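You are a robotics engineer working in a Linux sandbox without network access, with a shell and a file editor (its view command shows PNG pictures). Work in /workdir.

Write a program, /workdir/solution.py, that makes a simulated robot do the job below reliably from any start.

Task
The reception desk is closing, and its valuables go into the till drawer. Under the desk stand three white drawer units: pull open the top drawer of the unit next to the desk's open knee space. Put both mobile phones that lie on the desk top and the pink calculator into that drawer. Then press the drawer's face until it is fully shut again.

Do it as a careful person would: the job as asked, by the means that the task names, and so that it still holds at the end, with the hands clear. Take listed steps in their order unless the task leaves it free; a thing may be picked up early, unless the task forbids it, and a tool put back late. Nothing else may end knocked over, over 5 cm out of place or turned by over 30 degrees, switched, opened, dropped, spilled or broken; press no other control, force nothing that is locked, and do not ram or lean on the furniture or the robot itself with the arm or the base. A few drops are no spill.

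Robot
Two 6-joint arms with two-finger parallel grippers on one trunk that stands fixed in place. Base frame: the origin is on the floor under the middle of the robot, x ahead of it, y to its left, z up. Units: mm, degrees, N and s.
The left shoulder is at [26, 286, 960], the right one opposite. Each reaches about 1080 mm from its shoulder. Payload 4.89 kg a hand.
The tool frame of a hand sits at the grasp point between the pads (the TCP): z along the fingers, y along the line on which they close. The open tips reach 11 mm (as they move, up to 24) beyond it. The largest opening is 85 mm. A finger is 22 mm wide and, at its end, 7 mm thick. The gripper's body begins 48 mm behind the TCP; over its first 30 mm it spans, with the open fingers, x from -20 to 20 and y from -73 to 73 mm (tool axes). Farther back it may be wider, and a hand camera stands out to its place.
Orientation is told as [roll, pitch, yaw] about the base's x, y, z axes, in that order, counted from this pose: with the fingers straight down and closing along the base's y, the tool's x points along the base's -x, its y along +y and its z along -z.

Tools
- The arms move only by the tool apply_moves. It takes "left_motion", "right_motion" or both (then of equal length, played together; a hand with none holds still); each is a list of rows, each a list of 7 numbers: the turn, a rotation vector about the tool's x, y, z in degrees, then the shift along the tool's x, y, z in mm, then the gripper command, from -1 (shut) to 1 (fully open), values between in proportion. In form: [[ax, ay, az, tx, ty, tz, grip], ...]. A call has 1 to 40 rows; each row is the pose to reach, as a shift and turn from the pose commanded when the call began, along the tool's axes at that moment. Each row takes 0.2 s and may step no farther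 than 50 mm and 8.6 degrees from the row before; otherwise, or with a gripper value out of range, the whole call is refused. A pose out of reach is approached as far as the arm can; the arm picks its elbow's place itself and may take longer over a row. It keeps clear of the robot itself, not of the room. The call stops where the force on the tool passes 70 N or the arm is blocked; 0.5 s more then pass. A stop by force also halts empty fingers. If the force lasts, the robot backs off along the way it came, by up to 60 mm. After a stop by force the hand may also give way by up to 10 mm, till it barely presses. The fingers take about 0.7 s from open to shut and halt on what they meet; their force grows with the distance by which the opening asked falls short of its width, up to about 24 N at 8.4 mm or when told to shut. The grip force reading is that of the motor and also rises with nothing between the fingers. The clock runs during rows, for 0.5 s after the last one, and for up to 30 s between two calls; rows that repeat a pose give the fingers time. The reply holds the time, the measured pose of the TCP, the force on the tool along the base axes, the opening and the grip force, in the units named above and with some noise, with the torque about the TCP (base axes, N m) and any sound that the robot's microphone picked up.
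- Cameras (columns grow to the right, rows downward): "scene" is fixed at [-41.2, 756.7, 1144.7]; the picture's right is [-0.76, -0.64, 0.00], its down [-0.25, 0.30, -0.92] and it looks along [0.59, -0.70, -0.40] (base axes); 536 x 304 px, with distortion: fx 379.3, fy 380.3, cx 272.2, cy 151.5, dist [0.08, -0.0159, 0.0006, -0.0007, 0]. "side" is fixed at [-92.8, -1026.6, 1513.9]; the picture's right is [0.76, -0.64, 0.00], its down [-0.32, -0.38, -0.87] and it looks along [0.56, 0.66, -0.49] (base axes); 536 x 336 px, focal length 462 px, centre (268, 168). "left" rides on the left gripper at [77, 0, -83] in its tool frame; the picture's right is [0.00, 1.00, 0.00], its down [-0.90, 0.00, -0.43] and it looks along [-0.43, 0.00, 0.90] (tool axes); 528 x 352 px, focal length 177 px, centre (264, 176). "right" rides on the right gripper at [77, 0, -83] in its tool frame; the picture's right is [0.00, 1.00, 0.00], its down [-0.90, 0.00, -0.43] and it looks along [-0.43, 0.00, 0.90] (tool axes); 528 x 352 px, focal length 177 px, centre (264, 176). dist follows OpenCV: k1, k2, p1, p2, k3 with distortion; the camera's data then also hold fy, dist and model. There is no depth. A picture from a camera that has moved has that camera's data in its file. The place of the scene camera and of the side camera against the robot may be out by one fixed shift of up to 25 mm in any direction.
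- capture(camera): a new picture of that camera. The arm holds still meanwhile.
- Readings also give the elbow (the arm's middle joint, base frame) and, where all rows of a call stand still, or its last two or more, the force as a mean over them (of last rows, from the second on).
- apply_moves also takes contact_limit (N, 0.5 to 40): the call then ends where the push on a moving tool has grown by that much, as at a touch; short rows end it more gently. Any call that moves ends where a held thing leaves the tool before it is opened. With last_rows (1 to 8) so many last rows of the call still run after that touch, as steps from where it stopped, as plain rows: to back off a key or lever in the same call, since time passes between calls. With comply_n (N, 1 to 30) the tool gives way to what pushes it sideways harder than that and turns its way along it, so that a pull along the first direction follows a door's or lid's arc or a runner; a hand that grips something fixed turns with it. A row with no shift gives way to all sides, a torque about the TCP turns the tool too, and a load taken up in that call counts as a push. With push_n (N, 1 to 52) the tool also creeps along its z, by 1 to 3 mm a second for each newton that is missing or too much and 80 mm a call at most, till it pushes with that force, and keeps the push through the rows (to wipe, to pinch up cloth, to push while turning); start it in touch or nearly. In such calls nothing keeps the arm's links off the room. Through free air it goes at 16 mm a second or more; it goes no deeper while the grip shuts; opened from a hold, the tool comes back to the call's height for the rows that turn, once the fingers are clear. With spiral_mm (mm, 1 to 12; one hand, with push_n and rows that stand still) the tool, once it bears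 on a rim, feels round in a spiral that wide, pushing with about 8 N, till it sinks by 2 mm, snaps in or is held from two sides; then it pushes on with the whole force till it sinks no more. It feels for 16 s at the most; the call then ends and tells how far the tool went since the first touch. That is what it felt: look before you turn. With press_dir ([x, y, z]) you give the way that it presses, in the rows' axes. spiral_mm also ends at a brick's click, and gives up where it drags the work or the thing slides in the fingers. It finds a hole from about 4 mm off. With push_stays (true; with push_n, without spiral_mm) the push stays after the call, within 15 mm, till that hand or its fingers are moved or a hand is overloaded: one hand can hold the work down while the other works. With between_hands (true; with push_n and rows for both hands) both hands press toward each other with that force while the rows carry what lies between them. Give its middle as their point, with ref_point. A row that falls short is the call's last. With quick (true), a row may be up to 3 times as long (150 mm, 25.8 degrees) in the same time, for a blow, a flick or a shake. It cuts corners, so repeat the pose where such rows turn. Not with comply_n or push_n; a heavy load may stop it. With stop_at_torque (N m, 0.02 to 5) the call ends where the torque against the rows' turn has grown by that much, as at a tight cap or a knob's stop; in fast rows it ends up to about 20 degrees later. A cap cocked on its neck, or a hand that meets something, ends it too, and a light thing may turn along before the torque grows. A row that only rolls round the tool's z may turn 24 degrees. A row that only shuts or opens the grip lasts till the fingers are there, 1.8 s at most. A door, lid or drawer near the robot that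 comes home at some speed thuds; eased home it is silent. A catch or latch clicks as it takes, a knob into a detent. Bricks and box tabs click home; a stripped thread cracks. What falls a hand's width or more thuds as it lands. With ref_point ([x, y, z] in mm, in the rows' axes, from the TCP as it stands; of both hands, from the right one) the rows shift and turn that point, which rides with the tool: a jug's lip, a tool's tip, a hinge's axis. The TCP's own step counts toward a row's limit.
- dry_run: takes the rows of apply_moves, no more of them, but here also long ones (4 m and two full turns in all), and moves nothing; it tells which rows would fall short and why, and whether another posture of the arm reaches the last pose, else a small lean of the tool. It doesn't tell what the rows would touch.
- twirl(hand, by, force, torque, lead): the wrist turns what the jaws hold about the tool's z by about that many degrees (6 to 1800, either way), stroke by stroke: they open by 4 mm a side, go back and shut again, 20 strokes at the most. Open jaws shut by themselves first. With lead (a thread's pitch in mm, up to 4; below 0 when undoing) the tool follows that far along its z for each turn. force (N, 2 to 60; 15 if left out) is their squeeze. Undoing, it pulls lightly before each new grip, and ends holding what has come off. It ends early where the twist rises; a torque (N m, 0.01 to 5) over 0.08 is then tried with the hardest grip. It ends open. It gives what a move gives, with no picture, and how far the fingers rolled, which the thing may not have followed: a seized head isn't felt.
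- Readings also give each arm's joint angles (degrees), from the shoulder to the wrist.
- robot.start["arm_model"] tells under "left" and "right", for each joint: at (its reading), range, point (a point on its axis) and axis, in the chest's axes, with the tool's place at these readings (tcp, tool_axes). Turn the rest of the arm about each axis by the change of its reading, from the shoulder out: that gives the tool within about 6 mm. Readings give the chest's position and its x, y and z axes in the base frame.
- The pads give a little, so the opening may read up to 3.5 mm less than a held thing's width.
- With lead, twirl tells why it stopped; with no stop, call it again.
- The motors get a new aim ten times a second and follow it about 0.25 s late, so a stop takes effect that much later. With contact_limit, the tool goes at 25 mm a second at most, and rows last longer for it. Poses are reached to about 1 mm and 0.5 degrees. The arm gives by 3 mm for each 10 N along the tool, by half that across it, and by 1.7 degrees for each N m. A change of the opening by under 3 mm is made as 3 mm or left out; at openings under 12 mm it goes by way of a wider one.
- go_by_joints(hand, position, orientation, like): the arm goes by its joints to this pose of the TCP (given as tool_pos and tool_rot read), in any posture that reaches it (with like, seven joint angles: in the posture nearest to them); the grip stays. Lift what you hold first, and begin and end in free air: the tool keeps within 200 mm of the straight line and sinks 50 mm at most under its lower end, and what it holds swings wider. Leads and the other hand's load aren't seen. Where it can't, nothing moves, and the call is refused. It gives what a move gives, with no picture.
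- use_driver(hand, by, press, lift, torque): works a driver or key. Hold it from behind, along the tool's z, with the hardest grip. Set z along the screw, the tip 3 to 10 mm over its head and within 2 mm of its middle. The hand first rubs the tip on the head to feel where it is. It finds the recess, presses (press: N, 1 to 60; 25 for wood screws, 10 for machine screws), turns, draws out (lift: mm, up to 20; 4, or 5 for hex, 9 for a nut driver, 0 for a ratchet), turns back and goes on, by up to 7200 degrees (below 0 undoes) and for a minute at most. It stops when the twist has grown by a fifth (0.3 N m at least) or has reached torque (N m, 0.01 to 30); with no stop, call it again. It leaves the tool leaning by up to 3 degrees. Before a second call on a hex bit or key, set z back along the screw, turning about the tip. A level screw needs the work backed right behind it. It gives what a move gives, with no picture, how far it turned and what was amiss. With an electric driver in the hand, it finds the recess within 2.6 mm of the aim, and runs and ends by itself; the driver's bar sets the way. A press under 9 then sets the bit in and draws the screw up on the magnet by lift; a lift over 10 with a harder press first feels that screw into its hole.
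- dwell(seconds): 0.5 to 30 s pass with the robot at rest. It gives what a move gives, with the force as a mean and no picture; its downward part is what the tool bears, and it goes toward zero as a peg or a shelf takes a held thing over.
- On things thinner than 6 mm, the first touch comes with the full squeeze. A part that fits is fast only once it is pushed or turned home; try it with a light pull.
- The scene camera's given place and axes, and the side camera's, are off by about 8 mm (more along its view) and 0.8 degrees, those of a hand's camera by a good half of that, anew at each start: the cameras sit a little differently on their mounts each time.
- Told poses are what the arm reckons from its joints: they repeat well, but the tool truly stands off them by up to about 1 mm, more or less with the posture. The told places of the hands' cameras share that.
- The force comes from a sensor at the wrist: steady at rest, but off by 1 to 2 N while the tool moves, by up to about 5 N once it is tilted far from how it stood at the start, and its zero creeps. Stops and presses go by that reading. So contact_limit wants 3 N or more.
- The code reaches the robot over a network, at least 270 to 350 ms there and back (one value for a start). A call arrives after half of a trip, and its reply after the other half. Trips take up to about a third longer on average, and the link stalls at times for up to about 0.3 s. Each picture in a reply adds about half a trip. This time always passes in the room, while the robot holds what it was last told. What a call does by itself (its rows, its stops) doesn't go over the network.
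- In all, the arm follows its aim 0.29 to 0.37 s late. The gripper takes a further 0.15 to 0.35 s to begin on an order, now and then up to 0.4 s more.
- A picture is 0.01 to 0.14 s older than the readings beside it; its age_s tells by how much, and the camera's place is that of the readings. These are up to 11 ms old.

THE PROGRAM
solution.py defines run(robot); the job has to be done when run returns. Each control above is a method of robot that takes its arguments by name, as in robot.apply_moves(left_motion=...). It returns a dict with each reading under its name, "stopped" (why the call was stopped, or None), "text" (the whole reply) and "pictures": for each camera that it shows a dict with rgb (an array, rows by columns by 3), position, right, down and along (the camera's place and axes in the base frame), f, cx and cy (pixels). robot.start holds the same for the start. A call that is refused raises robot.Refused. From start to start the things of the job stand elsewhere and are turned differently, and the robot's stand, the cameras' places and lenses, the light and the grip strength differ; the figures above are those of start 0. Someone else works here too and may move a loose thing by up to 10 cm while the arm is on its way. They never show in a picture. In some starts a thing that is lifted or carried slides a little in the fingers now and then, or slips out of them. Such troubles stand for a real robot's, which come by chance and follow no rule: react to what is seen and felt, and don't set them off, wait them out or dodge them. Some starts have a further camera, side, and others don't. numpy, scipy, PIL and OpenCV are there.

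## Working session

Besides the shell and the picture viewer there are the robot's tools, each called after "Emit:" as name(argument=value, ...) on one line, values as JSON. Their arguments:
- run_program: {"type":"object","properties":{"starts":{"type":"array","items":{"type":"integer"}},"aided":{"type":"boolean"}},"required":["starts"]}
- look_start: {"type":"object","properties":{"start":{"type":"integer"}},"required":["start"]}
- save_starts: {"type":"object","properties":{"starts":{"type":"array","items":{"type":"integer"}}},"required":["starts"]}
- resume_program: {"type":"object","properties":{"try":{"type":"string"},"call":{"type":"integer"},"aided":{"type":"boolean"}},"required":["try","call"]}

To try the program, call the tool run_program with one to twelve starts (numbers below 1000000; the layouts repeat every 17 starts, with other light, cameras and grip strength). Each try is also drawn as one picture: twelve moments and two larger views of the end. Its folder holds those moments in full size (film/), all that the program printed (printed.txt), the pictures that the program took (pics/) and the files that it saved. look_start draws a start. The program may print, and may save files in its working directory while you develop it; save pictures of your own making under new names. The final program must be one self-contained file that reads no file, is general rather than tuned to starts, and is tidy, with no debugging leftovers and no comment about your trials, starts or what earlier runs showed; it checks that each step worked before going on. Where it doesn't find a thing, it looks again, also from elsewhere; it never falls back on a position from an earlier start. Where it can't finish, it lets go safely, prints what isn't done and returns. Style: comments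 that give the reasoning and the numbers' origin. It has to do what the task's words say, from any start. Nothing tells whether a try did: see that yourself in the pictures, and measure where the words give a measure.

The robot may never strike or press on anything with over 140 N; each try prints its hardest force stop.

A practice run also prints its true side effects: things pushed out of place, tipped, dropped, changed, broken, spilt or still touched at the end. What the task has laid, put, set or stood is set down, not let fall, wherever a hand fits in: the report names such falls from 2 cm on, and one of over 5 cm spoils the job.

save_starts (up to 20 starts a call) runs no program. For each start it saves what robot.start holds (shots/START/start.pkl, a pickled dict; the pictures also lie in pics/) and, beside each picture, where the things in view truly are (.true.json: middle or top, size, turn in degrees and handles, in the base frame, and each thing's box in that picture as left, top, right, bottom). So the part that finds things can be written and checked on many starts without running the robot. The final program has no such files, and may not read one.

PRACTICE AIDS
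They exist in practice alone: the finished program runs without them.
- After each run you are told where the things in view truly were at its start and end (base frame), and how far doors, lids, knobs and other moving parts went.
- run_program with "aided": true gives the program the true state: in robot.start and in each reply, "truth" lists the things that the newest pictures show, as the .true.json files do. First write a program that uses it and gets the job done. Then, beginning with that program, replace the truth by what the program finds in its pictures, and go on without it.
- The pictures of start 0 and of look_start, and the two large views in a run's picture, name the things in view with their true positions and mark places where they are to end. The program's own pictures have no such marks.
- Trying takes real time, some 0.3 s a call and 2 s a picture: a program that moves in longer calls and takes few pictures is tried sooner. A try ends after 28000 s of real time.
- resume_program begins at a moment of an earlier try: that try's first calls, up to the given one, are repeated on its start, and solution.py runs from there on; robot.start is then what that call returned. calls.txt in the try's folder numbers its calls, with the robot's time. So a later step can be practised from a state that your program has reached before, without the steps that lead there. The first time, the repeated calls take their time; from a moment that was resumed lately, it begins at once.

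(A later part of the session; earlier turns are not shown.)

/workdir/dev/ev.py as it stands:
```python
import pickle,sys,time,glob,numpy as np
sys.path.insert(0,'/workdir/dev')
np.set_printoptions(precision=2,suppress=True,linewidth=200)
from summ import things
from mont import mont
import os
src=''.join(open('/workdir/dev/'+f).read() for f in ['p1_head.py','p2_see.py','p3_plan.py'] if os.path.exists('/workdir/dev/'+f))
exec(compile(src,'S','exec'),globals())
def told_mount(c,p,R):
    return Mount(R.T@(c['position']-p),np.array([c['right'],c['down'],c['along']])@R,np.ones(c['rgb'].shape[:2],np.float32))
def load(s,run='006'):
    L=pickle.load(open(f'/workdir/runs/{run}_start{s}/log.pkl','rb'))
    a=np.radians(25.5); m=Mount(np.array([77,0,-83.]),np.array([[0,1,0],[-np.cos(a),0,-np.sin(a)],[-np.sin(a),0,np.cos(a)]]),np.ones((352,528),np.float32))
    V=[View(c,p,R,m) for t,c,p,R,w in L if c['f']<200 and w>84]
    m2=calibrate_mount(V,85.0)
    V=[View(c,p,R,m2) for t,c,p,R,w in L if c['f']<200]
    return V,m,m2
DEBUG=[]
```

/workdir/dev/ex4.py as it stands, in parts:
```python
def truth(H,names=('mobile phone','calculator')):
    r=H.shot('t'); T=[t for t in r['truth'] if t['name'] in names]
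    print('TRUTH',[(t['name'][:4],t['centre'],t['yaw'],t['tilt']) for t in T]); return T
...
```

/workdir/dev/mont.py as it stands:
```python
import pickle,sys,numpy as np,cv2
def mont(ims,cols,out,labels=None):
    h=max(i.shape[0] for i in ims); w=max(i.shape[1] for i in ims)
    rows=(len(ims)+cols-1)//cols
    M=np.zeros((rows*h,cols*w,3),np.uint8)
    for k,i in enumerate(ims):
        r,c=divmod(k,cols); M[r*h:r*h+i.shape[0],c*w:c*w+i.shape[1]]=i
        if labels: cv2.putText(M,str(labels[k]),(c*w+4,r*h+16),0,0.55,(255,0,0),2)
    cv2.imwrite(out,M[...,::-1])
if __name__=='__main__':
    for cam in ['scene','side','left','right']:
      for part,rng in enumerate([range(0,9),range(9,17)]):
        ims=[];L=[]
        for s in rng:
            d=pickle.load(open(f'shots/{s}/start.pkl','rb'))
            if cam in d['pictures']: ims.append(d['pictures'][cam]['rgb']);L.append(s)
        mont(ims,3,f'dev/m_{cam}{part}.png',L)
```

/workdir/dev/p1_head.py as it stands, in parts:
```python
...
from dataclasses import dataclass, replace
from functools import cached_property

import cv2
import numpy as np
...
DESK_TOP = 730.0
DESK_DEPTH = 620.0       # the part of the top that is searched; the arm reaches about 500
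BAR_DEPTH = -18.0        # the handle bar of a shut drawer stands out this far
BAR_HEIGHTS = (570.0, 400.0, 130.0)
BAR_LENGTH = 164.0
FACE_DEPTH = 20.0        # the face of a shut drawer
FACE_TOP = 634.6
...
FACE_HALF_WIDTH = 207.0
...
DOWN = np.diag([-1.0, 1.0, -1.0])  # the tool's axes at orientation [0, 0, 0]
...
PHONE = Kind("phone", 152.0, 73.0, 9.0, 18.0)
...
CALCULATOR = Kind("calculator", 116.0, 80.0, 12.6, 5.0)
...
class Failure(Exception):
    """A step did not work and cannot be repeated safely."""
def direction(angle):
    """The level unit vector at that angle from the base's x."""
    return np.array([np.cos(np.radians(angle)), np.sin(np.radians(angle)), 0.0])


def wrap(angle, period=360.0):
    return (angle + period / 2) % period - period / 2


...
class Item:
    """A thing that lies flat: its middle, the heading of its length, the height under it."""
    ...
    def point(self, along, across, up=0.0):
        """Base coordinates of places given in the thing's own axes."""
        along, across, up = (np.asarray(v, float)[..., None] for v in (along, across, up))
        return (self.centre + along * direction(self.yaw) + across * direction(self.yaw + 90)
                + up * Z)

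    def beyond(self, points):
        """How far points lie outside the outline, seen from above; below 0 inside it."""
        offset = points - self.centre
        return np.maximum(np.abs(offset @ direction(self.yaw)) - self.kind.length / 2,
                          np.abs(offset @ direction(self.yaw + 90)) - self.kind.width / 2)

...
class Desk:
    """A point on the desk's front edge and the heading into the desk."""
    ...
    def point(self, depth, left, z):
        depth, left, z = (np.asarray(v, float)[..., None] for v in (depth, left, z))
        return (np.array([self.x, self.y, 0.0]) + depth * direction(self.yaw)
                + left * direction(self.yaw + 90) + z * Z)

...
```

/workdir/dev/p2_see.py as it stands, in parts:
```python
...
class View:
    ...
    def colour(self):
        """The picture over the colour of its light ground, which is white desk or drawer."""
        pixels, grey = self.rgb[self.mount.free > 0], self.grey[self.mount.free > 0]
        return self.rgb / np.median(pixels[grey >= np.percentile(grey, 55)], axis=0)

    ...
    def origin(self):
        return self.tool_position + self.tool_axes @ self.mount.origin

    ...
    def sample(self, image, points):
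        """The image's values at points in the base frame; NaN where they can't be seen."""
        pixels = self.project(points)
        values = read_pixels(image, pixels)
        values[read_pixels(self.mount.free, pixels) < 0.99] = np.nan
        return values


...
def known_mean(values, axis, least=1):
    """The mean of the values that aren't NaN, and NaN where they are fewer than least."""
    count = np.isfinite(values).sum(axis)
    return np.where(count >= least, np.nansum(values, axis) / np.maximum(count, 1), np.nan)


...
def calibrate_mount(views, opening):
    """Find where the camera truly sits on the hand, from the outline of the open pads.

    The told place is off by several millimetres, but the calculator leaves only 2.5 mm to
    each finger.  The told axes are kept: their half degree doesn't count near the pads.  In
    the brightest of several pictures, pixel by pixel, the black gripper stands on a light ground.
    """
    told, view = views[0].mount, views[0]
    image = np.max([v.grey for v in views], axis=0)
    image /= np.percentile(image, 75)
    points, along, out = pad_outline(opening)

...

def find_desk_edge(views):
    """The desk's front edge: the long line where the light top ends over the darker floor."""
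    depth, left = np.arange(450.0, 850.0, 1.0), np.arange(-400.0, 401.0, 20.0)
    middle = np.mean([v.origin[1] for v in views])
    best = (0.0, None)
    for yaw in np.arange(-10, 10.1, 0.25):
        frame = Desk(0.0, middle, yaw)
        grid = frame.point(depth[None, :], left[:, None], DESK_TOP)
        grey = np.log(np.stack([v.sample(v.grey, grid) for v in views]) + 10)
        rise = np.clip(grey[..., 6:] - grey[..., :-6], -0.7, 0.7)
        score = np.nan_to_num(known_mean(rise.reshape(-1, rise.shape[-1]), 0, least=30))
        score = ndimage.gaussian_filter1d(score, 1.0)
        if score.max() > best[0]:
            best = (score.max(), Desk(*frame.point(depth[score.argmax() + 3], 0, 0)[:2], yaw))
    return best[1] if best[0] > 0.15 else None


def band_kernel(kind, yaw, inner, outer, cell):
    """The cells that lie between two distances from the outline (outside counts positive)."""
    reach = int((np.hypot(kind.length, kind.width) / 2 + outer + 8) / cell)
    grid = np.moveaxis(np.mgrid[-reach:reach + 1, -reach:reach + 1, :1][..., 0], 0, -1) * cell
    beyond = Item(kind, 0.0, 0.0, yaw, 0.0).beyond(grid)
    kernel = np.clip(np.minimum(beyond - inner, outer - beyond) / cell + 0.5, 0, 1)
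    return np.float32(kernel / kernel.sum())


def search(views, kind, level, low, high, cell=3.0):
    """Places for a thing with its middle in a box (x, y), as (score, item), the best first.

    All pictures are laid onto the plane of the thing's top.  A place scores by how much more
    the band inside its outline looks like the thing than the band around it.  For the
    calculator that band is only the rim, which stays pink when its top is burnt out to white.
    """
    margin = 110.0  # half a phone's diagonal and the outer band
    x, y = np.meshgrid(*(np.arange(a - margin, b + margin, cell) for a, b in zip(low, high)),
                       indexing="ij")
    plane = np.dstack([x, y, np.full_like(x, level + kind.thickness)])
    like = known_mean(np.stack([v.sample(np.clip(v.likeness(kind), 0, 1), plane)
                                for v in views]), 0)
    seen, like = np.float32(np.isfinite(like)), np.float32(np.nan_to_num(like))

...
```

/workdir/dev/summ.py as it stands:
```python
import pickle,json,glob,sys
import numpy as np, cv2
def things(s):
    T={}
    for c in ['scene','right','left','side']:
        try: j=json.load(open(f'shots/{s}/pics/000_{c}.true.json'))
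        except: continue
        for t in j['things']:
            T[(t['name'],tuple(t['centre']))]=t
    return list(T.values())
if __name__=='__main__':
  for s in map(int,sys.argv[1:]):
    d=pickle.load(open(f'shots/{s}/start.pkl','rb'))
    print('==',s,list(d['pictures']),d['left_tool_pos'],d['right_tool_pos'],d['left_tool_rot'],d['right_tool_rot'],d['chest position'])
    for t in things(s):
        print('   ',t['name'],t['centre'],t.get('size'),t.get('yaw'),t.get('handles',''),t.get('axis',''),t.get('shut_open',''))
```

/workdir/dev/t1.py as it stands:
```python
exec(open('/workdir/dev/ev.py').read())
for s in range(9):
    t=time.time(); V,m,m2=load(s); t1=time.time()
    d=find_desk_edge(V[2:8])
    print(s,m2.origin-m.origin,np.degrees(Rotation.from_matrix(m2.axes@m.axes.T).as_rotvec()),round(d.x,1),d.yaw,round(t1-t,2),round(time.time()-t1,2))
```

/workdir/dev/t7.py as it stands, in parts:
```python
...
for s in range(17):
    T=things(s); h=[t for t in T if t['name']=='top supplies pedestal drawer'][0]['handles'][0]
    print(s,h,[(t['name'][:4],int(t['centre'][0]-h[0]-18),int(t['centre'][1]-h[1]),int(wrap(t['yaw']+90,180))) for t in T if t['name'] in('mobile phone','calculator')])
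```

View /workdir/dev/a.png

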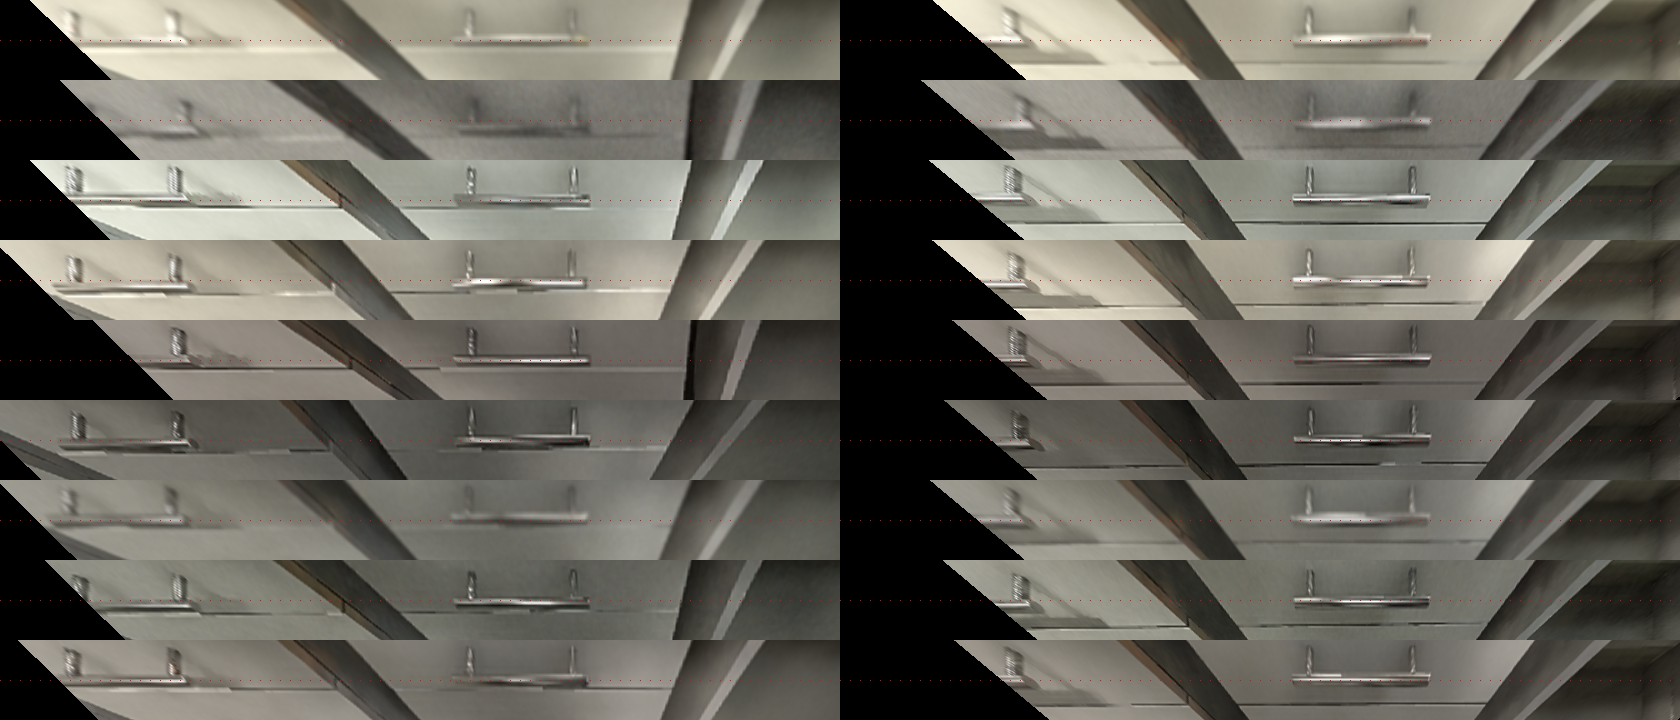

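```bash
cd /workdir && cat >> dev/p2_see.py <<'EOF'


def find_handles(views, desk):
    """The middles of the shut top drawers' handles as (depth, left), from right to left.

    On the level plane of the bars, a handle is a streaky line with plain face beyond both its
    ends and with two posts behind it.  A seam between drawers has neither ends nor posts.
    """
    cell = 2.0
    depth, left = np.meshgrid(np.arange(-70, 50, cell), np.arange(-600, 1400, cell), indexing="ij")
    plane = desk.point(depth, left, BAR_HEIGHT)
    grey = np.log(np.stack([v.sample(cv2.GaussianBlur(v.grey, (0, 0), 0.8), plane)
                            for v in views]) + 10)
    # The square root keeps the dark gaps between the units from outweighing the pale steel.
    across, along = (known_mean(np.sqrt(np.abs(np.gradient(grey, axis=k))), 0) for k in (1, 2))

    def box(values, ahead, aside, deep, wide):
        means = cv2.blur(np.float32(np.nan_to_num(values)), (int(wide / cell), int(deep / cell)))
        share = cv2.blur(np.float32(np.isfinite(values)), (int(wide / cell), int(deep / cell)))
        return ndimage.shift(np.where(share > 0.9, means, np.nan), (-ahead / cell, -aside / cell),
                             order=0, cval=np.nan)

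    ends = [box(across, 0, side * (BAR_LENGTH / 2 + 26), 18, 42) for side in (1, -1)]
    bar = box(across, 0, 0, 18, BAR_LENGTH + 2) - np.maximum(*ends)
    posts = [box(along, 22, side * BAR_POSTS / 2, 22, 18) for side in (1, -1)]
    score = np.nan_to_num(np.minimum(bar, np.minimum(*posts) - box(along, 22, 0, 22, 70)))
    weight = np.nan_to_num(bar + np.mean(posts, axis=0))
    score[np.abs(depth - BAR_DEPTH) > 20] = 0
    found = []
    while score.max() > 0.025:
        near = np.abs(left - left.flat[score.argmax()]) < FACE_HALF_WIDTH
        i = np.where(near & (score > 0.5 * score.max()), weight, 0).argmax()
        found.append((depth.flat[i], left.flat[i], score.max()))
        score[near] = 0
    return sorted(found, key=lambda place: place[1])
EOF
python3 - <<'EOF'
s=open('/workdir/dev/p1_head.py').read()
s=s.replace("BAR_HEIGHTS = (570.0, 400.0, 130.0)\nBAR_LENGTH = 164.0\n","BAR_HEIGHT = 570.0\nBAR_LENGTH = 164.0\nBAR_POSTS = 128.0        # the distance between the two posts that carry it\n")
open('/workdir/dev/p1_head.py','w').write(s)
EOF
sed -i 's/while score.max() > 0.025:/while score.max() > 0.008:/' dev/p2_see.py
cat > dev/t8.py <<'EOF'
exec(open('/workdir/dev/ev.py').read())
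for s in range(9):
    V,m,m2=load(s)
    T,h=pickle.load(open(f'runs/006_start{s}/truth.pkl','rb'))
    d=Desk(h[0]+18,h[1],0)
    print(s,*[[(int(a+18),int(b),round(float(c),3)) for a,b,c in find_handles(v,d)] for v in (V[:1],V[1:2],V[:2])])
EOF
python3 dev/t8.py
```

```text
0 [(20, -452, 0.009), (6, -4, 0.072)] [(-2, -2, 0.141), (-16, 314, 0.018)] [(0, -2, 0.099)]
1 [(10, -364, 0.018), (-14, -6, 0.088)] [(20, -350, 0.027), (-4, -2, 0.107)] [(20, -366, 0.022), (-10, -4, 0.092)]
2 [(20, -464, 0.017), (6, -2, 0.131)] [(14, -348, 0.046), (0, -2, 0.177), (-18, 308, 0.012)] [(16, -350, 0.025), (0, -2, 0.167)]
3 [(0, 0, 0.13), (0, 480, 0.072)] [(-20, -320, 0.026), (-2, 0, 0.155), (-20, 312, 0.012)] [(20, -348, 0.015), (0, 0, 0.142), (0, 480, 0.066)]
4 [(8, -360, 0.011), (-2, -4, 0.142)] [(20, -330, 0.02), (2, -2, 0.164), (-20, 296, 0.018)] [(20, -332, 0.014), (4, -4, 0.15)]
5 [(20, -434, 0.008), (-4, -4, 0.168), (-6, 486, 0.112)] [(20, -340, 0.043), (0, -2, 0.163)] [(20, -348, 0.019), (-2, -4, 0.163), (-6, 486, 0.114)]
6 [(6, 0, 0.092), (12, 488, 0.052)] [(-20, -322, 0.04), (-2, 0, 0.161)] [(-20, -320, 0.022), (2, 0, 0.127), (8, 484, 0.053)]
7 [(-8, -334, 0.01), (-4, -4, 0.114)] [(-20, -314, 0.017), (-2, -2, 0.148)] [(20, -356, 0.017), (-4, -2, 0.131)]
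8 [(12, -448, 0.014), (4, -2, 0.11)] [(20, -336, 0.044), (4, 0, 0.161), (-20, 294, 0.013)] [(20, -340, 0.011), (4, -2, 0.144)]
```

```bash
cd /workdir && cat dev/ex3.py; cat runs/004_start4/printed.txt | cut -c1-220 | head -60; python3 - <<'EOF'
import pickle
for s in range(17):
    d=pickle.load(open(f'/workdir/shots/{s}/start.pkl','rb')); print(s,d['left_tool_pos'],d['right_tool_pos'],d['right_tool_rot'])
print([k for k in d]); print(d['arm_model']['right'])
EOF
```

```text
def probe(H,tag,d,dist):
    p0=H.cp.copy(); r=H.go([(p0+np.array(d)*dist,H.cR)],step=2,contact_limit=3)
    print('PROBE',tag,H.p,H.F); H.go([(p0,H.cR)])
def run(robot):
    H=Hand(robot,'right'); y0=280; V=rpy2R([0,0,90])
    H.go([((480,y0-60,800),DOWN),((520,y0-60,720),V)],grip=0.2); H.shot('a')
    H.go([((524,y0-60,660),V)]); H.shot('b')
    H.go([((524,y0-60,630),V)],step=5,contact_limit=5); H.shot('c')
    H.go([(H.cp,V)],grip=-1,comply_n=3); H.shot('d')
    H.go([(H.cp-X*160,V)],step=12,hold=2)
    H.go([(H.cp-X*25,V)],step=3,contact_limit=6)
    H.go([(H.cp+X*2,V)],hold=2)
    H.go([(H.cp,V)],grip=0.2,hold=2)
    H.go([(H.cp+Z*100,V)])
    H.go([((480,y0,850),DOWN)],grip=1); H.shot('open')
    H.go([((560,y0,800),DOWN)]); H.shot('open')
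    H.go([((480,y0,760),DOWN)],grip=-1); H.shot('open')
    H.go([((480,y0,590),DOWN)]); probe(H,'floor',-Z,50)
    H.go([((480,y0-110,600),DOWN)]); probe(H,'right wall',-Y,70)
    H.go([((480,y0+110,600),DOWN)]); probe(H,'left wall',Y,70)
    H.go([((480,y0,680),DOWN),((480,y0-160,670),DOWN)]); probe(H,'wall top',-Z,60)
    H.go([((480,y0-60,700),DOWN),((352,y0-60,680),DOWN)]); probe(H,'front top',-Z,50)
    H.go([((400,y0-60,680),DOWN),((400,y0-60,635),DOWN)]); probe(H,'front inner',-X,50)
    H.go([((400,y0-60,700),DOWN),((300,y0-140,700),DOWN),((300,y0-140,635),DOWN)]); probe(H,'front outer',X,50)
    H.go([((300,y0-140,720),DOWN),((560,y0-140,720),DOWN),((610,y0-140,735),DOWN)]); probe(H,'desk edge',X,50)
    H.go([((610,y0-140,790),DOWN),((700,y0-300,780),DOWN)]); probe(H,'desk closed',-Z,50)
    for g in (0,0.72,0.88,1):
        H.go([(H.cp,DOWN)],grip=g,hold=3); probe(H,f'desk {g}',-Z,50)
    dump()
right t 50.2 p [520.3 220.4 719.5] err [ 0.3  0.4 -0.5] aerr [-0.1  0.2 -0. ] F [0.2 0.3 0.2] w 51.1 0.1 q [44.5, 57.5, 0.0, 67.9, 125.1, 90.0, -45.5] stop None []
right t 52.2 p [524.  221.2 660. ] err [0.  1.2 0. ] aerr [ 0.   0.  -0.1] F [0.  0.5 0.3] w 51.1 0.1 q [44.4, 63.0, 0.0, 66.7, 129.7, 90.0, -45.6] stop None []
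right t 54.9 p [523.9 221.2 630.1] err [-0.1  1.2  0.1] aerr [-0.  -0.1 -0.1] F [-0.1  0.3  0.8] w 51.1 0.1 q [44.4, 65.9, 0.0, 66.0, 131.9, 90.0, -45.6] stop None []
right t 57.2 p [524.8 221.1 630.7] err [0.8 1.1 0.7] aerr [ 0.1 -0.2 -0. ] F [ 2.4 -0.1  0.5] w 18.0 31.1 q [44.3, 65.8, 0.0, 66.0, 132.0, 90.1, -45.6] stop None []
right t 61.9 p [364.5 221.1 630.7] err [0.5 1.1 0.7] aerr [ 0.3 -0.4 -0.1] F [ 3.1 -0.5  2.7] w 18.0 30.9 q [53.7, 57.9, 0.0, 85.2, 143.6, 90.1, -36.2] stop None []
right t 64.0 p [354.3 221.3 630.5] err [15.3  1.3  0.5] aerr [ 0.2 -0.5 -0. ] F [2.4 0.4 0.1] w 18.0 30.6 q [54.5, 57.6, 0.0, 86.1, 144.1, 90.3, -35.5] stop stopped in row 7 (right hand): the force on the tool changed by
time: 64.0
left_tool_pos: [449.8, 700.2, 1100.0]
left_tool_rot: [0.1, 0.0, 0.0]
left_contact_force: [0.1, -0.2, -0.4]
left_ft_torque: [0.03, 0.03, -0.01]
left_gripper_width: 85.2
left_grip_force: 0.0
left_joint angles: [-51.9, -3.9, 0.0, 100.0, 96.2, 90.1, -51.9]
left_elbow: [47.8, 393.2, 1384.0]
right_tool_pos: [354.3, 221.3, 630.5]
right_tool_rot: [-0.5, -0.2, 90.0]
right_contact_force: [2.4, 0.4, 0.1]
right_ft_torque: [0.3, -0.06, 0.05]
right_gripper_width: 18.0
right_grip_force: 30.6
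right_joint angles: [54.5, 57.6, 0.0, 86.1, 144.1, 90.3, -35.5]
right_elbow: [263.1, -123.9, 1188.1]
right joints allow a turn about the tool's z of: [210.0, -140.0]
chest position: [0.0, 0.1, 960.0]
chest axes: [[1.0, 0.0, 0.0], [0.0, 1.0, 0.0], [0.0, 0.0, 1.0]]
stopped in row 7 (right hand): the force on the tool changed by as much as was asked; the commanded pose now lies on the row's line, as far along as the tool got
right t 65.7 p [354.7 221.3 630.4] err [-1.6  0.  -0.1] aerr [0.1 0.4 0. ] F [-2.2 -0.7  2.5] w 18.0 31.3 q [54.2, 57.7, 0.0, 85.7, 143.2, 89.6, -35.7] stop None []
right t 68.3 p [354.7 221.3 630.4] err [-1.6  0.  -0.1] aerr [0.1 0.4 0. ] F [ 0.3  0.5 -0.1] w 50.9 0.0 q [54.2, 57.7, 0.0, 85.7, 143.2, 89.6, -35.7] stop None []
right t 69.8 p [356.8 221.7 730.2] err [ 0.5  0.4 -0.3] aerr [0.2 0.4 0. ] F [-0.5 -0.1 -0.3] w 50.9 0.0 q [54.1, 47.6, 0.0, 86.7, 134.3, 89.6, -35.9] stop None []
right t 73.4 p [482.  280.  848.2] err [ 2.   0.  -1.8] aerr [-0.1  0.5 -0.1] F [-0.6  0.6 -0.4] w 85.2 0.1 q [49.4, 52.5, 0.0, 56.6, 108.7, 89.7, 49.5] stop None []
right t 75.5 p [561.1 279.9 797.3] err [ 1.1 -0.1 -2.7] aerr [-0.1  0.6 -0.1] F [0.6 0.2 0.1] w 85.2 0.1 q [45.4, 62.6, 0.0, 44.5, 106.6, 89.7, 45.5] stop None []
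right t 78.4 p [480.8 279.9 758.3] err [ 0.8 -0.1 -1.7] aerr [-0.3  0.6 -0.1] F [ 0.4  0.5 -0.1] w 0.0 25.8 q [49.5, 58.2, 0.0, 59.5, 117.1, 89.7, 49.6] stop None []
right t 80.8 p [479.4 279.6 588.2] err [-0.6 -0.4 -1.8] aerr [-0.4  0.7 -0.1] F [0.  0.2 0.4] w 0.0 24.8 q [49.5, 73.2, 0.0, 56.7, 129.2, 89.7, 49.7] stop None []
right t 84.8 p [479.5 279.9 561.2] err [-0.5 -0.1 21.2] aerr [-0.3  0.6 -0.1] F [0.2 0.  0.8] w 0.0 24.8 q [49.5, 76.0, 0.0, 55.2, 130.6, 89.8, 49.7] stop stopped in row 16 (right hand): the force on the tool changed by 
time: 84.8
left_tool_pos: [449.8, 700.2, 1100.0]
left_tool_rot: [0.1, 0.0, 0.0]
left_contact_force: [0.4, -0.3, -0.1]
left_ft_torque: [0.04, 0.05, -0.01]
left_gripper_width: 85.2
left_grip_force: 0.0
left_joint angles: [-51.9, -3.9, 0.0, 100.0, 96.2, 90.1, -51.9]
left_elbow: [47.8, 393.2, 1384.0]
right_tool_pos: [479.5, 279.9, 561.2]
right_tool_rot: [-0.3, 0.6, -0.1]
right_contact_force: [0.2, 0.0, 0.8]
right_ft_torque: [0.01, 0.02, 0.01]
right_gripper_width: 0.0
right_grip_force: 24.8
right_joint angles: [49.5, 76.0, 0.0, 55.2, 130.6, 89.8, 49.7]
right_elbow: [322.1, -102.2, 1062.9]
right joints allow a turn about the tool's z of: [120.0, -220.0]
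chest position: [0.0, 0.1, 960.0]
chest axes: [[1.0, 0.0, 0.0], [0.0, 1.0, 0.0], [0.0, 0.0, 1.0]]
stopped in row 16 (right hand): the force on the tool changed by as much as was asked; the commanded pose now lies on the row's line, as far along as the tool got
PROBE floor [479.5 279.9 561.2] [0.2 0.  0.8]
right t 86.0 p [479.3 279.5 589.8] err [-0.7 -0.5 -0.2] aerr [ 0.1 -0.1 -0. ] F [ 0.1 -0.1 -0.2] w 0.0 25.3 q [49.5, 72.9, 0.0, 57.2, 129.7, 89.7, 49.7] stop None []
right t 87.6 p [479.4 169.5 600.1] err [-0.6 -0.5  0.1] aerr [ 0.4 -0.  -0.1] F [0.1 0.6 0.2] w 0.0 24.9 q [43.8, 62.4, 0.0, 81.1, 143.8, 89.8, 44.0] stop None []
right t 93.2 p [479.5 127.1 599.3] err [-0.5 27.1 -0.7] aerr [ 0.2 -0.  -0.2] F [ 0.   1.5 -0.2] w 0.0 24.9 q [41.3, 59.9, 0.0, 88.0, 148.0, 89.9, 41.4] stop stopped in row 24 (right hand): the force on the tool changed 
0 [537.1, 160.8, 1020.5] [527.3, -297.7, 1028.9] [0.0, 0.0, 0.0]
1 [643.8, 220.9, 942.5] [576.7, -176.4, 950.7] [0.0, 0.1, -0.1]
2 [558.5, 225.9, 1030.4] [540.3, -243.9, 979.5] [0.0, 0.0, -0.1]
3 [546.1, 125.5, 955.9] [663.8, -342.5, 939.8] [0.0, 0.0, 0.1]
4 [537.1, 161.4, 980.2] [609.9, -232.1, 926.3] [0.0, 0.0, 0.0]
5 [642.6, 74.3, 935.7] [612.4, -470.4, 995.0] [0.0, 0.0, 0.0]
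6 [670.5, 138.3, 1004.8] [612.1, -470.3, 964.8] [0.0, 0.0, 0.0]
7 [568.1, 227.4, 1020.2] [608.5, -407.0, 937.8] [0.0, 0.0, 0.0]
8 [552.4, 94.6, 1003.3] [707.1, -365.3, 948.8] [0.0, 0.0, 0.0]
9 [531.1, 179.6, 1022.7] [522.9, -203.7, 1029.4] [0.0, 0.1, -0.1]
10 [551.2, 103.0, 940.8] [565.4, -295.8, 1014.5] [0.1, 0.1, 0.3]
11 [688.2, 264.5, 1021.1] [592.9, -412.9, 1006.9] [0.0, 0.0, 0.0]
12 [588.2, 151.4, 965.7] [565.1, -482.7, 1006.2] [0.0, -0.1, 0.0]
13 [627.1, 218.7, 958.8] [583.1, -346.0, 1024.8] [0.0, 0.0, 0.0]
14 [641.2, 84.2, 938.8] [558.2, -499.8, 1031.9] [0.0, 0.0, 0.0]
15 [548.6, 114.6, 1008.5] [534.7, -348.7, 1021.2] [0.0, 0.0, 0.0]
16 [642.7, 76.0, 972.8] [569.2, -396.3, 1026.5] [-0.1, 0.0, 0.1]
['stopped', 'text', 'time', 'left_tool_pos', 'left_tool_rot', 'left_contact_force', 'left_ft_torque', 'left_gripper_width', 'left_grip_force', 'left_joint angles', 'left_elbow', 'right_tool_pos', 'right_tool_rot', 'right_contact_force', 'right_ft_torque', 'right_gripper_width', 'right_grip_force', 'right_joint angles', 'right_elbow', 'chest position', 'chest axes', 'pictures', 'arm_model']
{'at': [-12.56, 2.32, 0.0, 104.9, 107.25, 90.07, -12.61], 'range': [[-170.0, 170.0], [-95.0, 112.0], [0.0, 0.0], [2.0, 164.0], [-66.0, 273.0], [-170.0, 170.0], [-175.0, 175.0]], 'point': [[60.0, -420.0, 0.0], [90.0, -285.3, 0.0], [90.0, -285.3, 0.0], [78.3, -416.9, 424.7], [443.8, -498.3, 308.6], [471.4, -374.4, 308.6], [569.0, -396.3, 208.6]], 'axis': [[0.0, 0.0, 1.0], [0.2175, 0.9761, 0.0], [0.0, 0.0, 0.0], [0.2175, 0.9761, 0.0], [-0.2175, -0.9761, 0.0], [-0.9761, 0.2175, -0.0005], [0.0002, -0.0013, -1.0]], 'slides': [False, False, False, False, False, False, False], 'tcp': [569.0, -396.4, 66.6], 'tool_axes': [[-1.0, -0.0009, -0.0002], [-0.0009, 1.0, -0.0013], [0.0002, -0.0013, -1.0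]]}
```

```bash
cd /workdir && python3 - <<'EOF'
s=open('dev/p2_see.py').read()
a=s.index('def find_desk_edge'); b=s.index('def band_kernel')
s=s[:a]+'''def find_desk_edge(views):
    """The desk's front edge: the long line where the light top ends over the darker floor."""
    depth, left = np.arange(450.0, 850.0, 1.0), np.arange(-500.0, 501.0, 15.0)
    middle = np.mean([v.origin[1] for v in views])
    images = [np.log(v.grey + 10) for v in views]
    best = (0.0, None)
    for yaw in np.arange(-8, 8.1, 0.2):
        frame = Desk(0.0, middle, yaw)
        rises = []
        for view, image in zip(views, images):
            # Each picture gives only the piece under it, so that its roll doesn't turn the line.
            near = left[np.abs(middle + left - view.origin[1]) < 130]
            grey = view.sample(image, frame.point(depth[None, :], near[:, None], DESK_TOP))
            rises.append(np.clip(grey[:, 6:] - grey[:, :-6], -0.7, 0.7))
        score = ndimage.gaussian_filter1d(np.nan_to_num(known_mean(np.vstack(rises), 0, 30)), 1.5)
        if score.max() > best[0]:
            best = (score.max(), Desk(*frame.point(depth[score.argmax() + 3], 0, 0)[:2], yaw))
    return best[1] if best[0] > 0.15 else None


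def find_posts(views, desk):
    """The bottles and cups that stand on the desk, as rows of x, y and top.

    They are found by their green and blue caps, since a clear bottle shows little else: a cap
    is where all lines of sight, three at least, end on such a colour.
    """
    cell = 8.0
    grid = desk.point(*np.mgrid[-60:DESK_DEPTH:cell, -900:900:cell,
                                DESK_TOP + 50:DESK_TOP + 330:cell])
    seen, tinted = np.zeros((2,) + grid.shape[:3], int)
    for view in views:
        red, green, _ = np.moveaxis(view.colour, 2, 0)
        tint = view.sample((green - red) / np.maximum(green, 0.5), grid)
        seen += np.isfinite(tint)
        tinted += tint > 0.09  # the palest cap has 0.16, white things stay under 0.06
    labels, count = ndimage.label((tinted == seen) & (seen >= 3), np.ones((3, 3, 3)))
    caps = [grid[labels == k] for k in range(1, count + 1)]
    # The smallest cap fills about 60 cells.
    return np.array([[*cap.mean(axis=0)[:2], cap[:, 2].max()]
                     for cap in caps if len(cap) >= 15]).reshape(-1, 3)


'''+s[b:]
s=s.replace("    bar = box(across, 0, 0, 18, BAR_LENGTH + 2) - np.maximum(*ends)\n",
"""    thirds = [box(across, 0, k * BAR_LENGTH / 3, 18, 54) for k in (-1, 0, 1)]
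    bar = np.min(thirds, axis=0) - np.maximum(*ends)
""").replace("weight = np.nan_to_num(bar + np.mean(posts, axis=0))","weight = np.nan_to_num(np.mean(thirds, axis=0) - np.mean(ends, axis=0) + np.mean(posts, axis=0))")
open('dev/p2_see.py','w').write(s)
EOF
python3 dev/t8.py; python3 dev/t1.py
cat > dev/p3_plan.py <<'EOF'


# ======================================================================== planning
#
# A pose is six numbers: the TCP, the fingers' lean from straight down toward x and y, and the
# spin about the vertical.  The spin isn't wrapped, so a straight line between two poses also
# says which way round the wrist turns.

# The right arm, from robot.start["arm_model"].
SHOULDER = np.array([60.0, -420.0, 960.0])
UPPER_ARM, FOREARM, WRIST_ASIDE, WRIST_AHEAD, HAND = 425.0, 392.0, 134.0, 100.0, 242.0
LONGEST_SPAN = 804.0  # shoulder to wrist with the elbow bent by 20 degrees; straighter, it wavers
WRIST_ROLL = 168.0    # of 175

# The hand as balls in the tool's frame (x, y, z, radius): pads, finger links, the gripper's
# body up to the wrist, and the camera with its bracket.
HAND_BALLS = np.array([[0, 45, 0, 13], [0, -45, 0, 13], [0, 48, -30, 19], [0, -48, -30, 19],
                       [0, 52, -63, 24], [0, -52, -63, 24], [0, 0, -105, 46], [0, 0, -150, 46],
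                       [0, 0, -195, 46], [0, 0, -242, 48], [0, 0, -280, 44],
                       [84, 0, -98, 30], [45, 0, -115, 30], [-55, 0, -112, 28]], float)
SHUT_TIP = 23.9       # shut fingertips reach this far beyond the TCP
POST_RADIUS = 47.0    # of the widest bottle or cup
# The raised counter with its price list stands behind and left of this corner (depth, left).
COUNTER_CORNER = (400.0, -320.0)
LEAST_ROOM, AMPLE_ROOM = 6.0, 45.0

# Heights of the TCP over the surface that a thing lies on.
GRASP = 16.3   # the tips then end 1 mm above it at a phone's width
CARRY = 50.0   # the load passes 18 mm over the calculator and has not far to fall
CLOSE = 42.0   # the open tips stay 15 mm above the calculator
HOVER = 100.0  # the camera sees all that lies within 10 cm of the aim


def pose(position, lean=(0.0, 0.0), spin=0.0):
    return np.r_[position, lean, spin].astype(float)


def shifted(poses, shift):
    return poses + np.r_[shift, 0.0, 0.0, 0.0]


def at_height(one, z):
    return shifted(one, (z - one[2]) * Z)


def leaning(lean):
    return Rotation.from_rotvec(lean[..., 1:] * X - lean[..., :1] * Y, degrees=True)


def tool_axes(poses):
    flat = poses.reshape(-1, 6)
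    turn = leaning(flat[:, 3:5]) * Rotation.from_rotvec(flat[:, 5:] * Z, degrees=True)
    return (turn.as_matrix() @ DOWN).reshape(poses.shape[:-1] + (3, 3))


def pose_of(position, axes, rough_spin):
    """The pose with these tool axes whose spin is the nearest to the rough one."""
    tilt = np.arccos(np.clip(-axes[2, 2], -1, 1))
    lean = np.degrees(axes[:2, 2] / np.sinc(tilt / np.pi))
    level = leaning(lean).inv().as_matrix() @ axes @ DOWN
    spin = np.degrees(np.arctan2(level[1, 0], level[0, 0]))
    return pose(position, lean, rough_spin + wrap(spin - rough_spin))


def touching(place, lean, spin, edge):
    """The pose that brings an edge of the shut fingertips (tool x, y) to a place."""
    start = pose(place, lean, spin)
    return shifted(start, -tool_axes(start) @ [*edge, SHUT_TIP])


def arm_balls(poses):
    """Balls that cover the hand and the forearm (centres, radii), and which poses it reaches."""
    axes = tool_axes(poses)
    hand = poses[..., None, :3] + np.einsum("...ij,nj->...ni", axes, HAND_BALLS[:, :3])
    wrist = poses[..., :3] - HAND * axes[..., 2]
    x, y, _ = np.moveaxis(wrist - SHOULDER, -1, 0)
    heading = np.arctan2(y, x) - np.arcsin(WRIST_ASIDE / np.maximum(np.hypot(x, y), WRIST_ASIDE))
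    aside = np.stack([-np.sin(heading), np.cos(heading), np.zeros_like(x)], axis=-1)
    ahead = np.cross(axes[..., 2], aside)
    ahead /= np.linalg.norm(ahead, axis=-1, keepdims=True)
    knuckle = wrist - WRIST_AHEAD * ahead
    end = knuckle - WRIST_ASIDE * aside  # of the forearm
    span = np.linalg.norm(end - SHOULDER, axis=-1, keepdims=True)
    out = (end - SHOULDER) / span
    along = (span ** 2 + UPPER_ARM ** 2 - FOREARM ** 2) / (2 * span)
    elbow = (SHOULDER + along * out
             + np.sqrt(np.maximum(UPPER_ARM ** 2 - along ** 2, 0)) * np.cross(out, aside))
    links = ([knuckle + k * ahead for k in (-25, 15, 55)] + [end + k * aside for k in (-25, 25, 75)]
             + [end + k * (elbow - end) for k in np.linspace(0.12, 0.84, 7)])
    reached = ((span[..., 0] <= LONGEST_SPAN)
               & (np.abs(np.degrees(heading) - poses[..., 5]) <= WRIST_ROLL))
    return (np.concatenate([hand, np.stack(links, axis=-2)], axis=-2),
            np.r_[HAND_BALLS[:, 3], np.full(len(links), 46.0)], reached)


def between(waypoints, count):
    """Evenly spaced poses on each leg of paths (..., waypoints, 6)."""
    share = np.linspace(0, 1, count)[:, None]
    legs = waypoints[..., :-1, None, :] * (1 - share) + waypoints[..., 1:, None, :] * share
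    return legs.reshape(waypoints.shape[:-2] + (-1, 6))


def crowding(room):
    """The cost, comparable to millimetres of way, of passing things at less than ample room."""
    return 0.3 * np.maximum(AMPLE_ROOM - room, 0) ** 2


class Planner:
    """Chooses grasps, slides and ways that keep the arm off what stands on the desk."""

    def __init__(self, desk, posts):
        self.desk, self.posts = desk, posts

    def room(self, poses, held=None):
        """The least gap to anything tall at each pose; far below 0 where it's out of reach."""
        centres, radii, reached = arm_balls(poses)
        if held:
            along = np.array([-1, 0, 1])[:, None] * (held.length - held.width) / 2
            load = poses[..., None, :3] + along * tool_axes(poses)[..., None, :, 0]
            centres = np.concatenate([centres, load], axis=-2)
            radii = np.r_[radii, [0.65 * held.width] * 3]  # reaches the round corners
        local = self.desk.local(centres)
        gaps = np.hypot(np.maximum(COUNTER_CORNER[0] - local[..., 0], 0),
                        np.maximum(COUNTER_CORNER[1] - local[..., 1], 0))
        for x, y, top in self.posts:
            beside = np.hypot(centres[..., 0] - x, centres[..., 1] - y) - POST_RADIUS
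            above = centres[..., 2] - top
            gaps = np.minimum(gaps, np.where(above > 0, np.hypot(np.maximum(beside, 0), above),
                                             beside))
        return np.where(reached, (gaps - radii).min(axis=-1), -1000.0)

    def way(self, start, goal, held=None):
        """Waypoints to the goal: straight, or round by a place over the desk's front strip."""
        ways = [[start, start, goal, goal]]
        # A load stays low and over the desk; an empty hand may also go in front of it or high.
        depths = (50, 130, 210) if held else (-60, 50, 130, 210)
        heights = {start[2], goal[2]} | (set() if held else {SURVEY_HEIGHT})
        for depth, left, z in product(depths, range(-750, -149, 75), heights):
            place = self.desk.point(depth, left, z)
            unturned, turned = np.r_[place, start[3:]], np.r_[place, goal[3:]]
            ways += [[start, a, b, goal]
                     for a, b in ((unturned, unturned), (unturned, turned), (turned, turned))]
        ways = np.array(ways)
        room = self.room(between(ways, 16), held)
        steps = np.diff(ways, axis=1)
        length = np.linalg.norm(steps * [1, 1, 1, 2, 2, 2], axis=-1).sum(axis=1)
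        # Both ends are given, so only what is tighter than they are counts against a way.
        ends = min(room[0, 0], room[0, -1], AMPLE_ROOM)
        best = np.argmin(length + crowding(room[:, 1:]).mean(axis=1) * 10
                         + crowding(room.min(axis=1) + AMPLE_ROOM - ends) * 10)
        if room[best].min() < min(ends, LEAST_ROOM) - 4:
            raise Failure("there is no free way for the arm")
        return list(ways[best, 1:])

    def grasp(self, item, others, spin, least=LEAST_ROOM):
        """The best pose to pinch the thing by its long sides from above, or None.

        It is held within 12 mm of its middle, so that its weight hardly twists it in the pads.
        """
        options = list(product((0, -6, 6, -12, 12), item.yaw + 180 * np.arange(-2, 3)))
        poses = np.array([pose(item.point(along, 0, GRASP), spin=s) for along, s in options])
        room = self.room(np.stack([shifted(poses, up * Z) for up in (0, 40, HOVER - GRASP)]))
        room = room.min(axis=0)
        pads = np.array([[x, y, 0] for x in (-11, 11) for y in (-51, -42, 42, 51)])
        pads = poses[:, None, :3] + np.einsum("...ij,nj->...ni", tool_axes(poses), pads)
        for other in others:
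            room[other.beyond(pads).min(axis=1) < 3] = -1000.0
        cost = crowding(room) + [4 * abs(along) + 0.2 * abs(s - spin) for along, s in options]
        return poses[cost.argmin()] if room[cost.argmin()] >= least else None

    def slide(self, item, others):
        """First and last pose for shut fingertips that press on the thing and draw it along.

        The hand reaches farther when it leans.  It presses at the leading edge, so that the
        thing trails behind, and ends where the thing can be pinched even if it has turned.
        """
        toward = np.degrees(np.arctan2(*(item.centre - SHOULDER)[1::-1]))
        kind, best = item.kind, (np.inf, None)
        inset = np.array([kind.length, kind.width]) / 2 - kind.rim
        for angle in toward + 180 + np.arange(-90, 91, 15):
            shift = self.shortest_slide(item, direction(angle), others)
            if shift is None:
                continue
            own = direction(angle - item.yaw)[:2]
            place = item.point(*own / np.abs(own / inset).max(), kind.thickness)
            options = list(product((10, 16, 22, 28, 34, 40), toward + np.arange(-45, 46, 15)))
            firsts = np.array([touching(place, tilt * direction(heading)[:2], heading, (11, 0))
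                               for tilt, heading in options])
            lasts = shifted(firsts, shift)
            paths = np.stack([shifted(firsts, 60 * Z), firsts, lasts, shifted(lasts, 60 * Z)], 1)
            room = self.room(between(paths, 6)).min(axis=1)
            cost = np.linalg.norm(shift) + crowding(room) + [3 * tilt for tilt, _ in options]
            cost[room < LEAST_ROOM] = np.inf
            if cost.min() < best[0]:
                best = (cost.min(), (firsts[cost.argmin()], lasts[cost.argmin()]))
        return best[1]

    def shortest_slide(self, item, heading, others):
        """The least shift that way which meets nothing and allows a roomy grasp, or None."""
        along, across = np.mgrid[-1:1:7j, -1:1:5j].reshape(2, -1)
        body = item.point(along * item.kind.length / 2, across * item.kind.width / 2)
        for distance in range(20, 301, 20):
            shift = distance * heading
            points = body + shift
            gaps = ([other.beyond(points).min() for other in others]
                    + [np.hypot(*(points[:, :2] - post[:2]).T).min() - POST_RADIUS
                       for post in self.posts] + [self.desk.local(points)[:, 0].min()])
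            if min(gaps) < min(10, distance / 4):
                return None
            # Reckon with a thing that lags by 20 mm or turns by 25 degrees.
            x, y, _ = item.centre + shift - 20 * heading
            if all(self.grasp(replace(item, x=x, y=y, yaw=item.yaw + turn), others, 0.0, 15.0)
                   is not None for turn in (0, -25, 25)):
                return shift
        return None
EOF
python3 - <<'EOF'
s=open('/workdir/dev/p1_head.py').read()
s=s.replace("from functools import cached_property\n","from functools import cached_property\nfrom itertools import product\n")
open('/workdir/dev/p1_head.py','w').write(s)
s=open('/workdir/dev/p3_plan.py').read()
s=s.replace("HOVER = 100.0  # the camera sees all that lies within 10 cm of the aim\n","HOVER = 100.0  # the camera sees all that lies within 10 cm of the aim\nSURVEY_HEIGHT = 1120.0  # over the floor: the tips pass 100 mm above the tallest bottle\n")
open('/workdir/dev/p3_plan.py','w').write(s)
EOF
cat > dev/t9.py <<'EOF'
exec(open('/workdir/dev/ev.py').read())
for s in range(17):
    T=things(s); h=[t for t in T if t['name']=='top supplies pedestal drawer'][0]['handles'][0]
    d=Desk(h[0]+18,h[1],0)
    posts=np.array([d.point(10,-855,900),d.point(288,-838,935),d.point(341,-395,1010)])
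    P=Planner(d,posts)
    items=[Item(PHONE if t['name'][0]=='m' else CALCULATOR,*t['centre'][:2],wrap(t['yaw']+90,180),730.) for t in T if t['name'] in('mobile phone','calculator')]
    items.sort(key=lambda i:np.linalg.norm(i.centre-SHOULDER))
    out=[]
    while items:
        it=items.pop(0); t0=time.time()
        g=P.grasp(it,items,0.)
        hub=pose(d.point(45,-150,780),spin=90)
        if g is None:
            sl=P.slide(it,items)
            if sl is None: out.append(f'{it.kind.name[:4]} NOSLIDE'); continue
            a,b=sl
            w=P.way(at_height(hub,830),shifted(a,60*Z))
            r=P.room(between(np.array([at_height(hub,830)]+w),30)).min()
            out.append(f'{it.kind.name[:4]} slide {(b-a)[:2].round()} lean {a[3:5].round()} room {P.room(between(np.array(sl),8)).min():.0f} way {r:.0f} t{time.time()-t0:.1f}')
            it=replace(it,x=it.x+b[0]-a[0],y=it.y+b[1]-a[1]); g=P.grasp(it,items,a[5])
        hub[5]=90 if g[5]>0 else -90
        w=P.way(at_height(g,780),hub,it.kind)
        r=P.room(between(np.array([at_height(g,780)]+w),30),it.kind).min()
        out.append(f'{it.kind.name[:4]} spin {g[5]:.0f} off {np.hypot(g[0]-it.x,g[1]-it.y):.0f} room {P.room(g):.0f} carry {r:.0f}')
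    print(s,' | '.join(out))
EOF
python3 dev/t9.py
```

```text
0 [(20, -452, 0.009), (6, -4, 0.072)] [(-2, -2, 0.141)] [(0, -2, 0.099)]
1 [(-14, -6, 0.075)] [(-4, -4, 0.107)] [(20, -368, 0.011), (-4, -6, 0.092)]
2 [(20, -470, 0.012), (0, -4, 0.112)] [(0, -2, 0.177)] [(0, -2, 0.162)]
3 [(0, 0, 0.13), (0, 480, 0.057)] [(-20, -320, 0.011), (-2, 0, 0.155)] [(-2, 0, 0.142), (0, 480, 0.063)]
4 [(-8, -348, 0.011), (-2, -4, 0.142)] [(2, -2, 0.157)] [(4, -4, 0.147)]
5 [(-4, -4, 0.158), (-6, 486, 0.088)] [(20, -342, 0.022), (0, -2, 0.163)] [(-2, -4, 0.163), (-6, 484, 0.089)]
6 [(6, 0, 0.092), (14, 490, 0.05)] [(-20, -322, 0.026), (-2, -2, 0.161)] [(-20, -318, 0.013), (0, -2, 0.127), (12, 488, 0.051)]
7 [(-4, -4, 0.11)] [(-2, -2, 0.148)] [(-4, -2, 0.129)]
8 [(20, -450, 0.012), (-2, -4, 0.084)] [(20, -336, 0.017), (4, -2, 0.161)] [(4, -2, 0.143)]
0 [-0.97  3.63 -2.88] [0. 0. 0.] 650.0 0.2000000000000064 0.09 0.19
1 [  2.4    4.39 -11.59] [0. 0. 0.] 643.0 0.2000000000000064 0.09 0.2
2 [ 0.03  3.1  -2.57] [0. 0. 0.] 651.0 0.40000000000000746 0.07 0.19
3 [-1.33  2.56 -4.42] [0. 0. 0.] 648.0 0.40000000000000746 0.08 0.2
4 [-2.77  0.25 12.27] [0. 0. 0.] 650.0 0.2000000000000064 0.08 0.19
5 [1.72 0.42 5.06] [0. 0. 0.] 651.0 0.2000000000000064 0.08 0.19
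6 [-0.45  0.08 -5.93] [0. 0. 0.] 651.0 7.105427357601002e-15 0.08 0.19
7 [-1.19 -2.55  3.81] [0. 0. 0.] 648.0 7.105427357601002e-15 0.07 0.19
8 [-0.25 -3.89 14.45] [0. 0. 0.] 650.0 0.2000000000000064 0.07 0.19
0 phon spin 18 off 0 room 62 carry 91 | phon spin -52 off 0 room 50 carry 50 | calc slide [-89.  45.] lean [10.  1.] room 49 way 53 t0.2 | calc spin 108 off 0 room 49 carry 49
1 phon spin 53 off 0 room 58 carry 88 | phon spin 19 off 0 room 35 carry 26 | calc slide [-91.  42.] lean [10. -2.] room 47 way 58 t0.2 | calc spin 33 off 0 room 67 carry 45
2 phon spin -46 off 0 room 92 carry 115 | calc spin -100 off 12 room 25 carry 25 | phon spin 80 off 0 room 43 carry 35
3 phon spin -118 off 0 room 50 carry 45 | calc spin -8 off 0 room 47 carry 41 | phon slide [-85.  53.] lean [ 7. -7.] room 60 way 56 t0.2 | phon spin -26 off 0 room 72 carry 58
4 phon spin 57 off 0 room 122 carry 142 | calc spin -132 off 12 room 27 carry 27 | phon slide [-91.  42.] lean [ 8. -6.] room 60 way 54 t0.2 | phon spin -16 off 0 room 63 carry 56
5 phon spin -48 off 0 room 104 carry 126 | phon spin -81 off 12 room 14 carry 14 | calc slide [ 8. 39.] lean [ 7. -7.] room 50 way 51 t0.2 | calc spin 14 off 0 room 35 carry 35
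6 calc spin -65 off 0 room 36 carry 30 | phon spin -48 off 0 room 172 carry 169 | phon slide [-172.   53.] lean [21. -6.] room 42 way 57 t0.3 | phon spin -35 off 0 room 80 carry 54
7 phon spin -74 off 0 room 50 carry 82 | calc spin -11 off 12 room 27 carry 27 | phon slide [-60.  -7.] lean [9. 4.] room 45 way 45 t0.2 | phon spin 32 off 0 room 48 carry 36
8 phon spin -72 off 0 room 59 carry 89 | phon spin 42 off 0 room 78 carry 66 | calc spin -12 off 12 room 22 carry 22
9 phon spin -52 off 0 room 44 carry 44 | phon spin 25 off 0 room 85 carry 80 | calc slide [-59.  -8.] lean [9. 4.] room 46 way 46 t0.2 | calc spin 37 off 12 room 37 carry 37
10 phon spin -59 off 0 room 47 carry 41 | phon spin 78 off 0 room 55 carry 52 | calc spin 17 off 0 room 7 carry 7
11 phon spin 81 off 0 room 47 carry 79 | calc spin 20 off 0 room 15 carry 15 | phon slide [-36.  17.] lean [10. -2.] room 47 way 47 t0.2 | phon spin -18 off 0 room 45 carry 45
12 phon spin 26 off 0 room 80 carry 70 | calc slide [-100.    0.] lean [9. 5.] room 46 way 46 t0.1 | calc spin 119 off 0 room 61 carry 49 | phon slide [-111.   46.] lean [ 9. -4.] room 50 way 58 t0.2 | phon spin -5 off 0 room 73 carry 51
13 phon spin 8 off 0 room 105 carry 115 | calc spin 9 off 12 room 34 carry 34 | phon slide [-180.  -13.] lean [27. -5.] room 46 way 46 t0.2 | phon spin 9 off 0 room 72 carry 56
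14 phon spin -52 off 0 room 136 carry 135 | calc spin -171 off 0 room 43 carry 39 | phon slide [-131.   49.] lean [ 14. -17.] room 50 way 47 t0.2 | phon spin -12 off 0 room 50 carry 54
15 phon spin 14 off 0 room 45 carry 60 | calc spin 64 off 0 room 109 carry 106 | phon slide [-80.   2.] lean [ 7. -7.] room 66 way 59 t0.2 | phon spin -5 off 0 room 55 carry 51
16 phon spin -102 off 0 room 32 carry 21 | calc spin 11 off 0 room 98 carry 86 | phon slide [-57.  18.] lean [ 7. -7.] room 82 way 58 t0.2 | phon spin -35 off 0 room 55 carry 54
```

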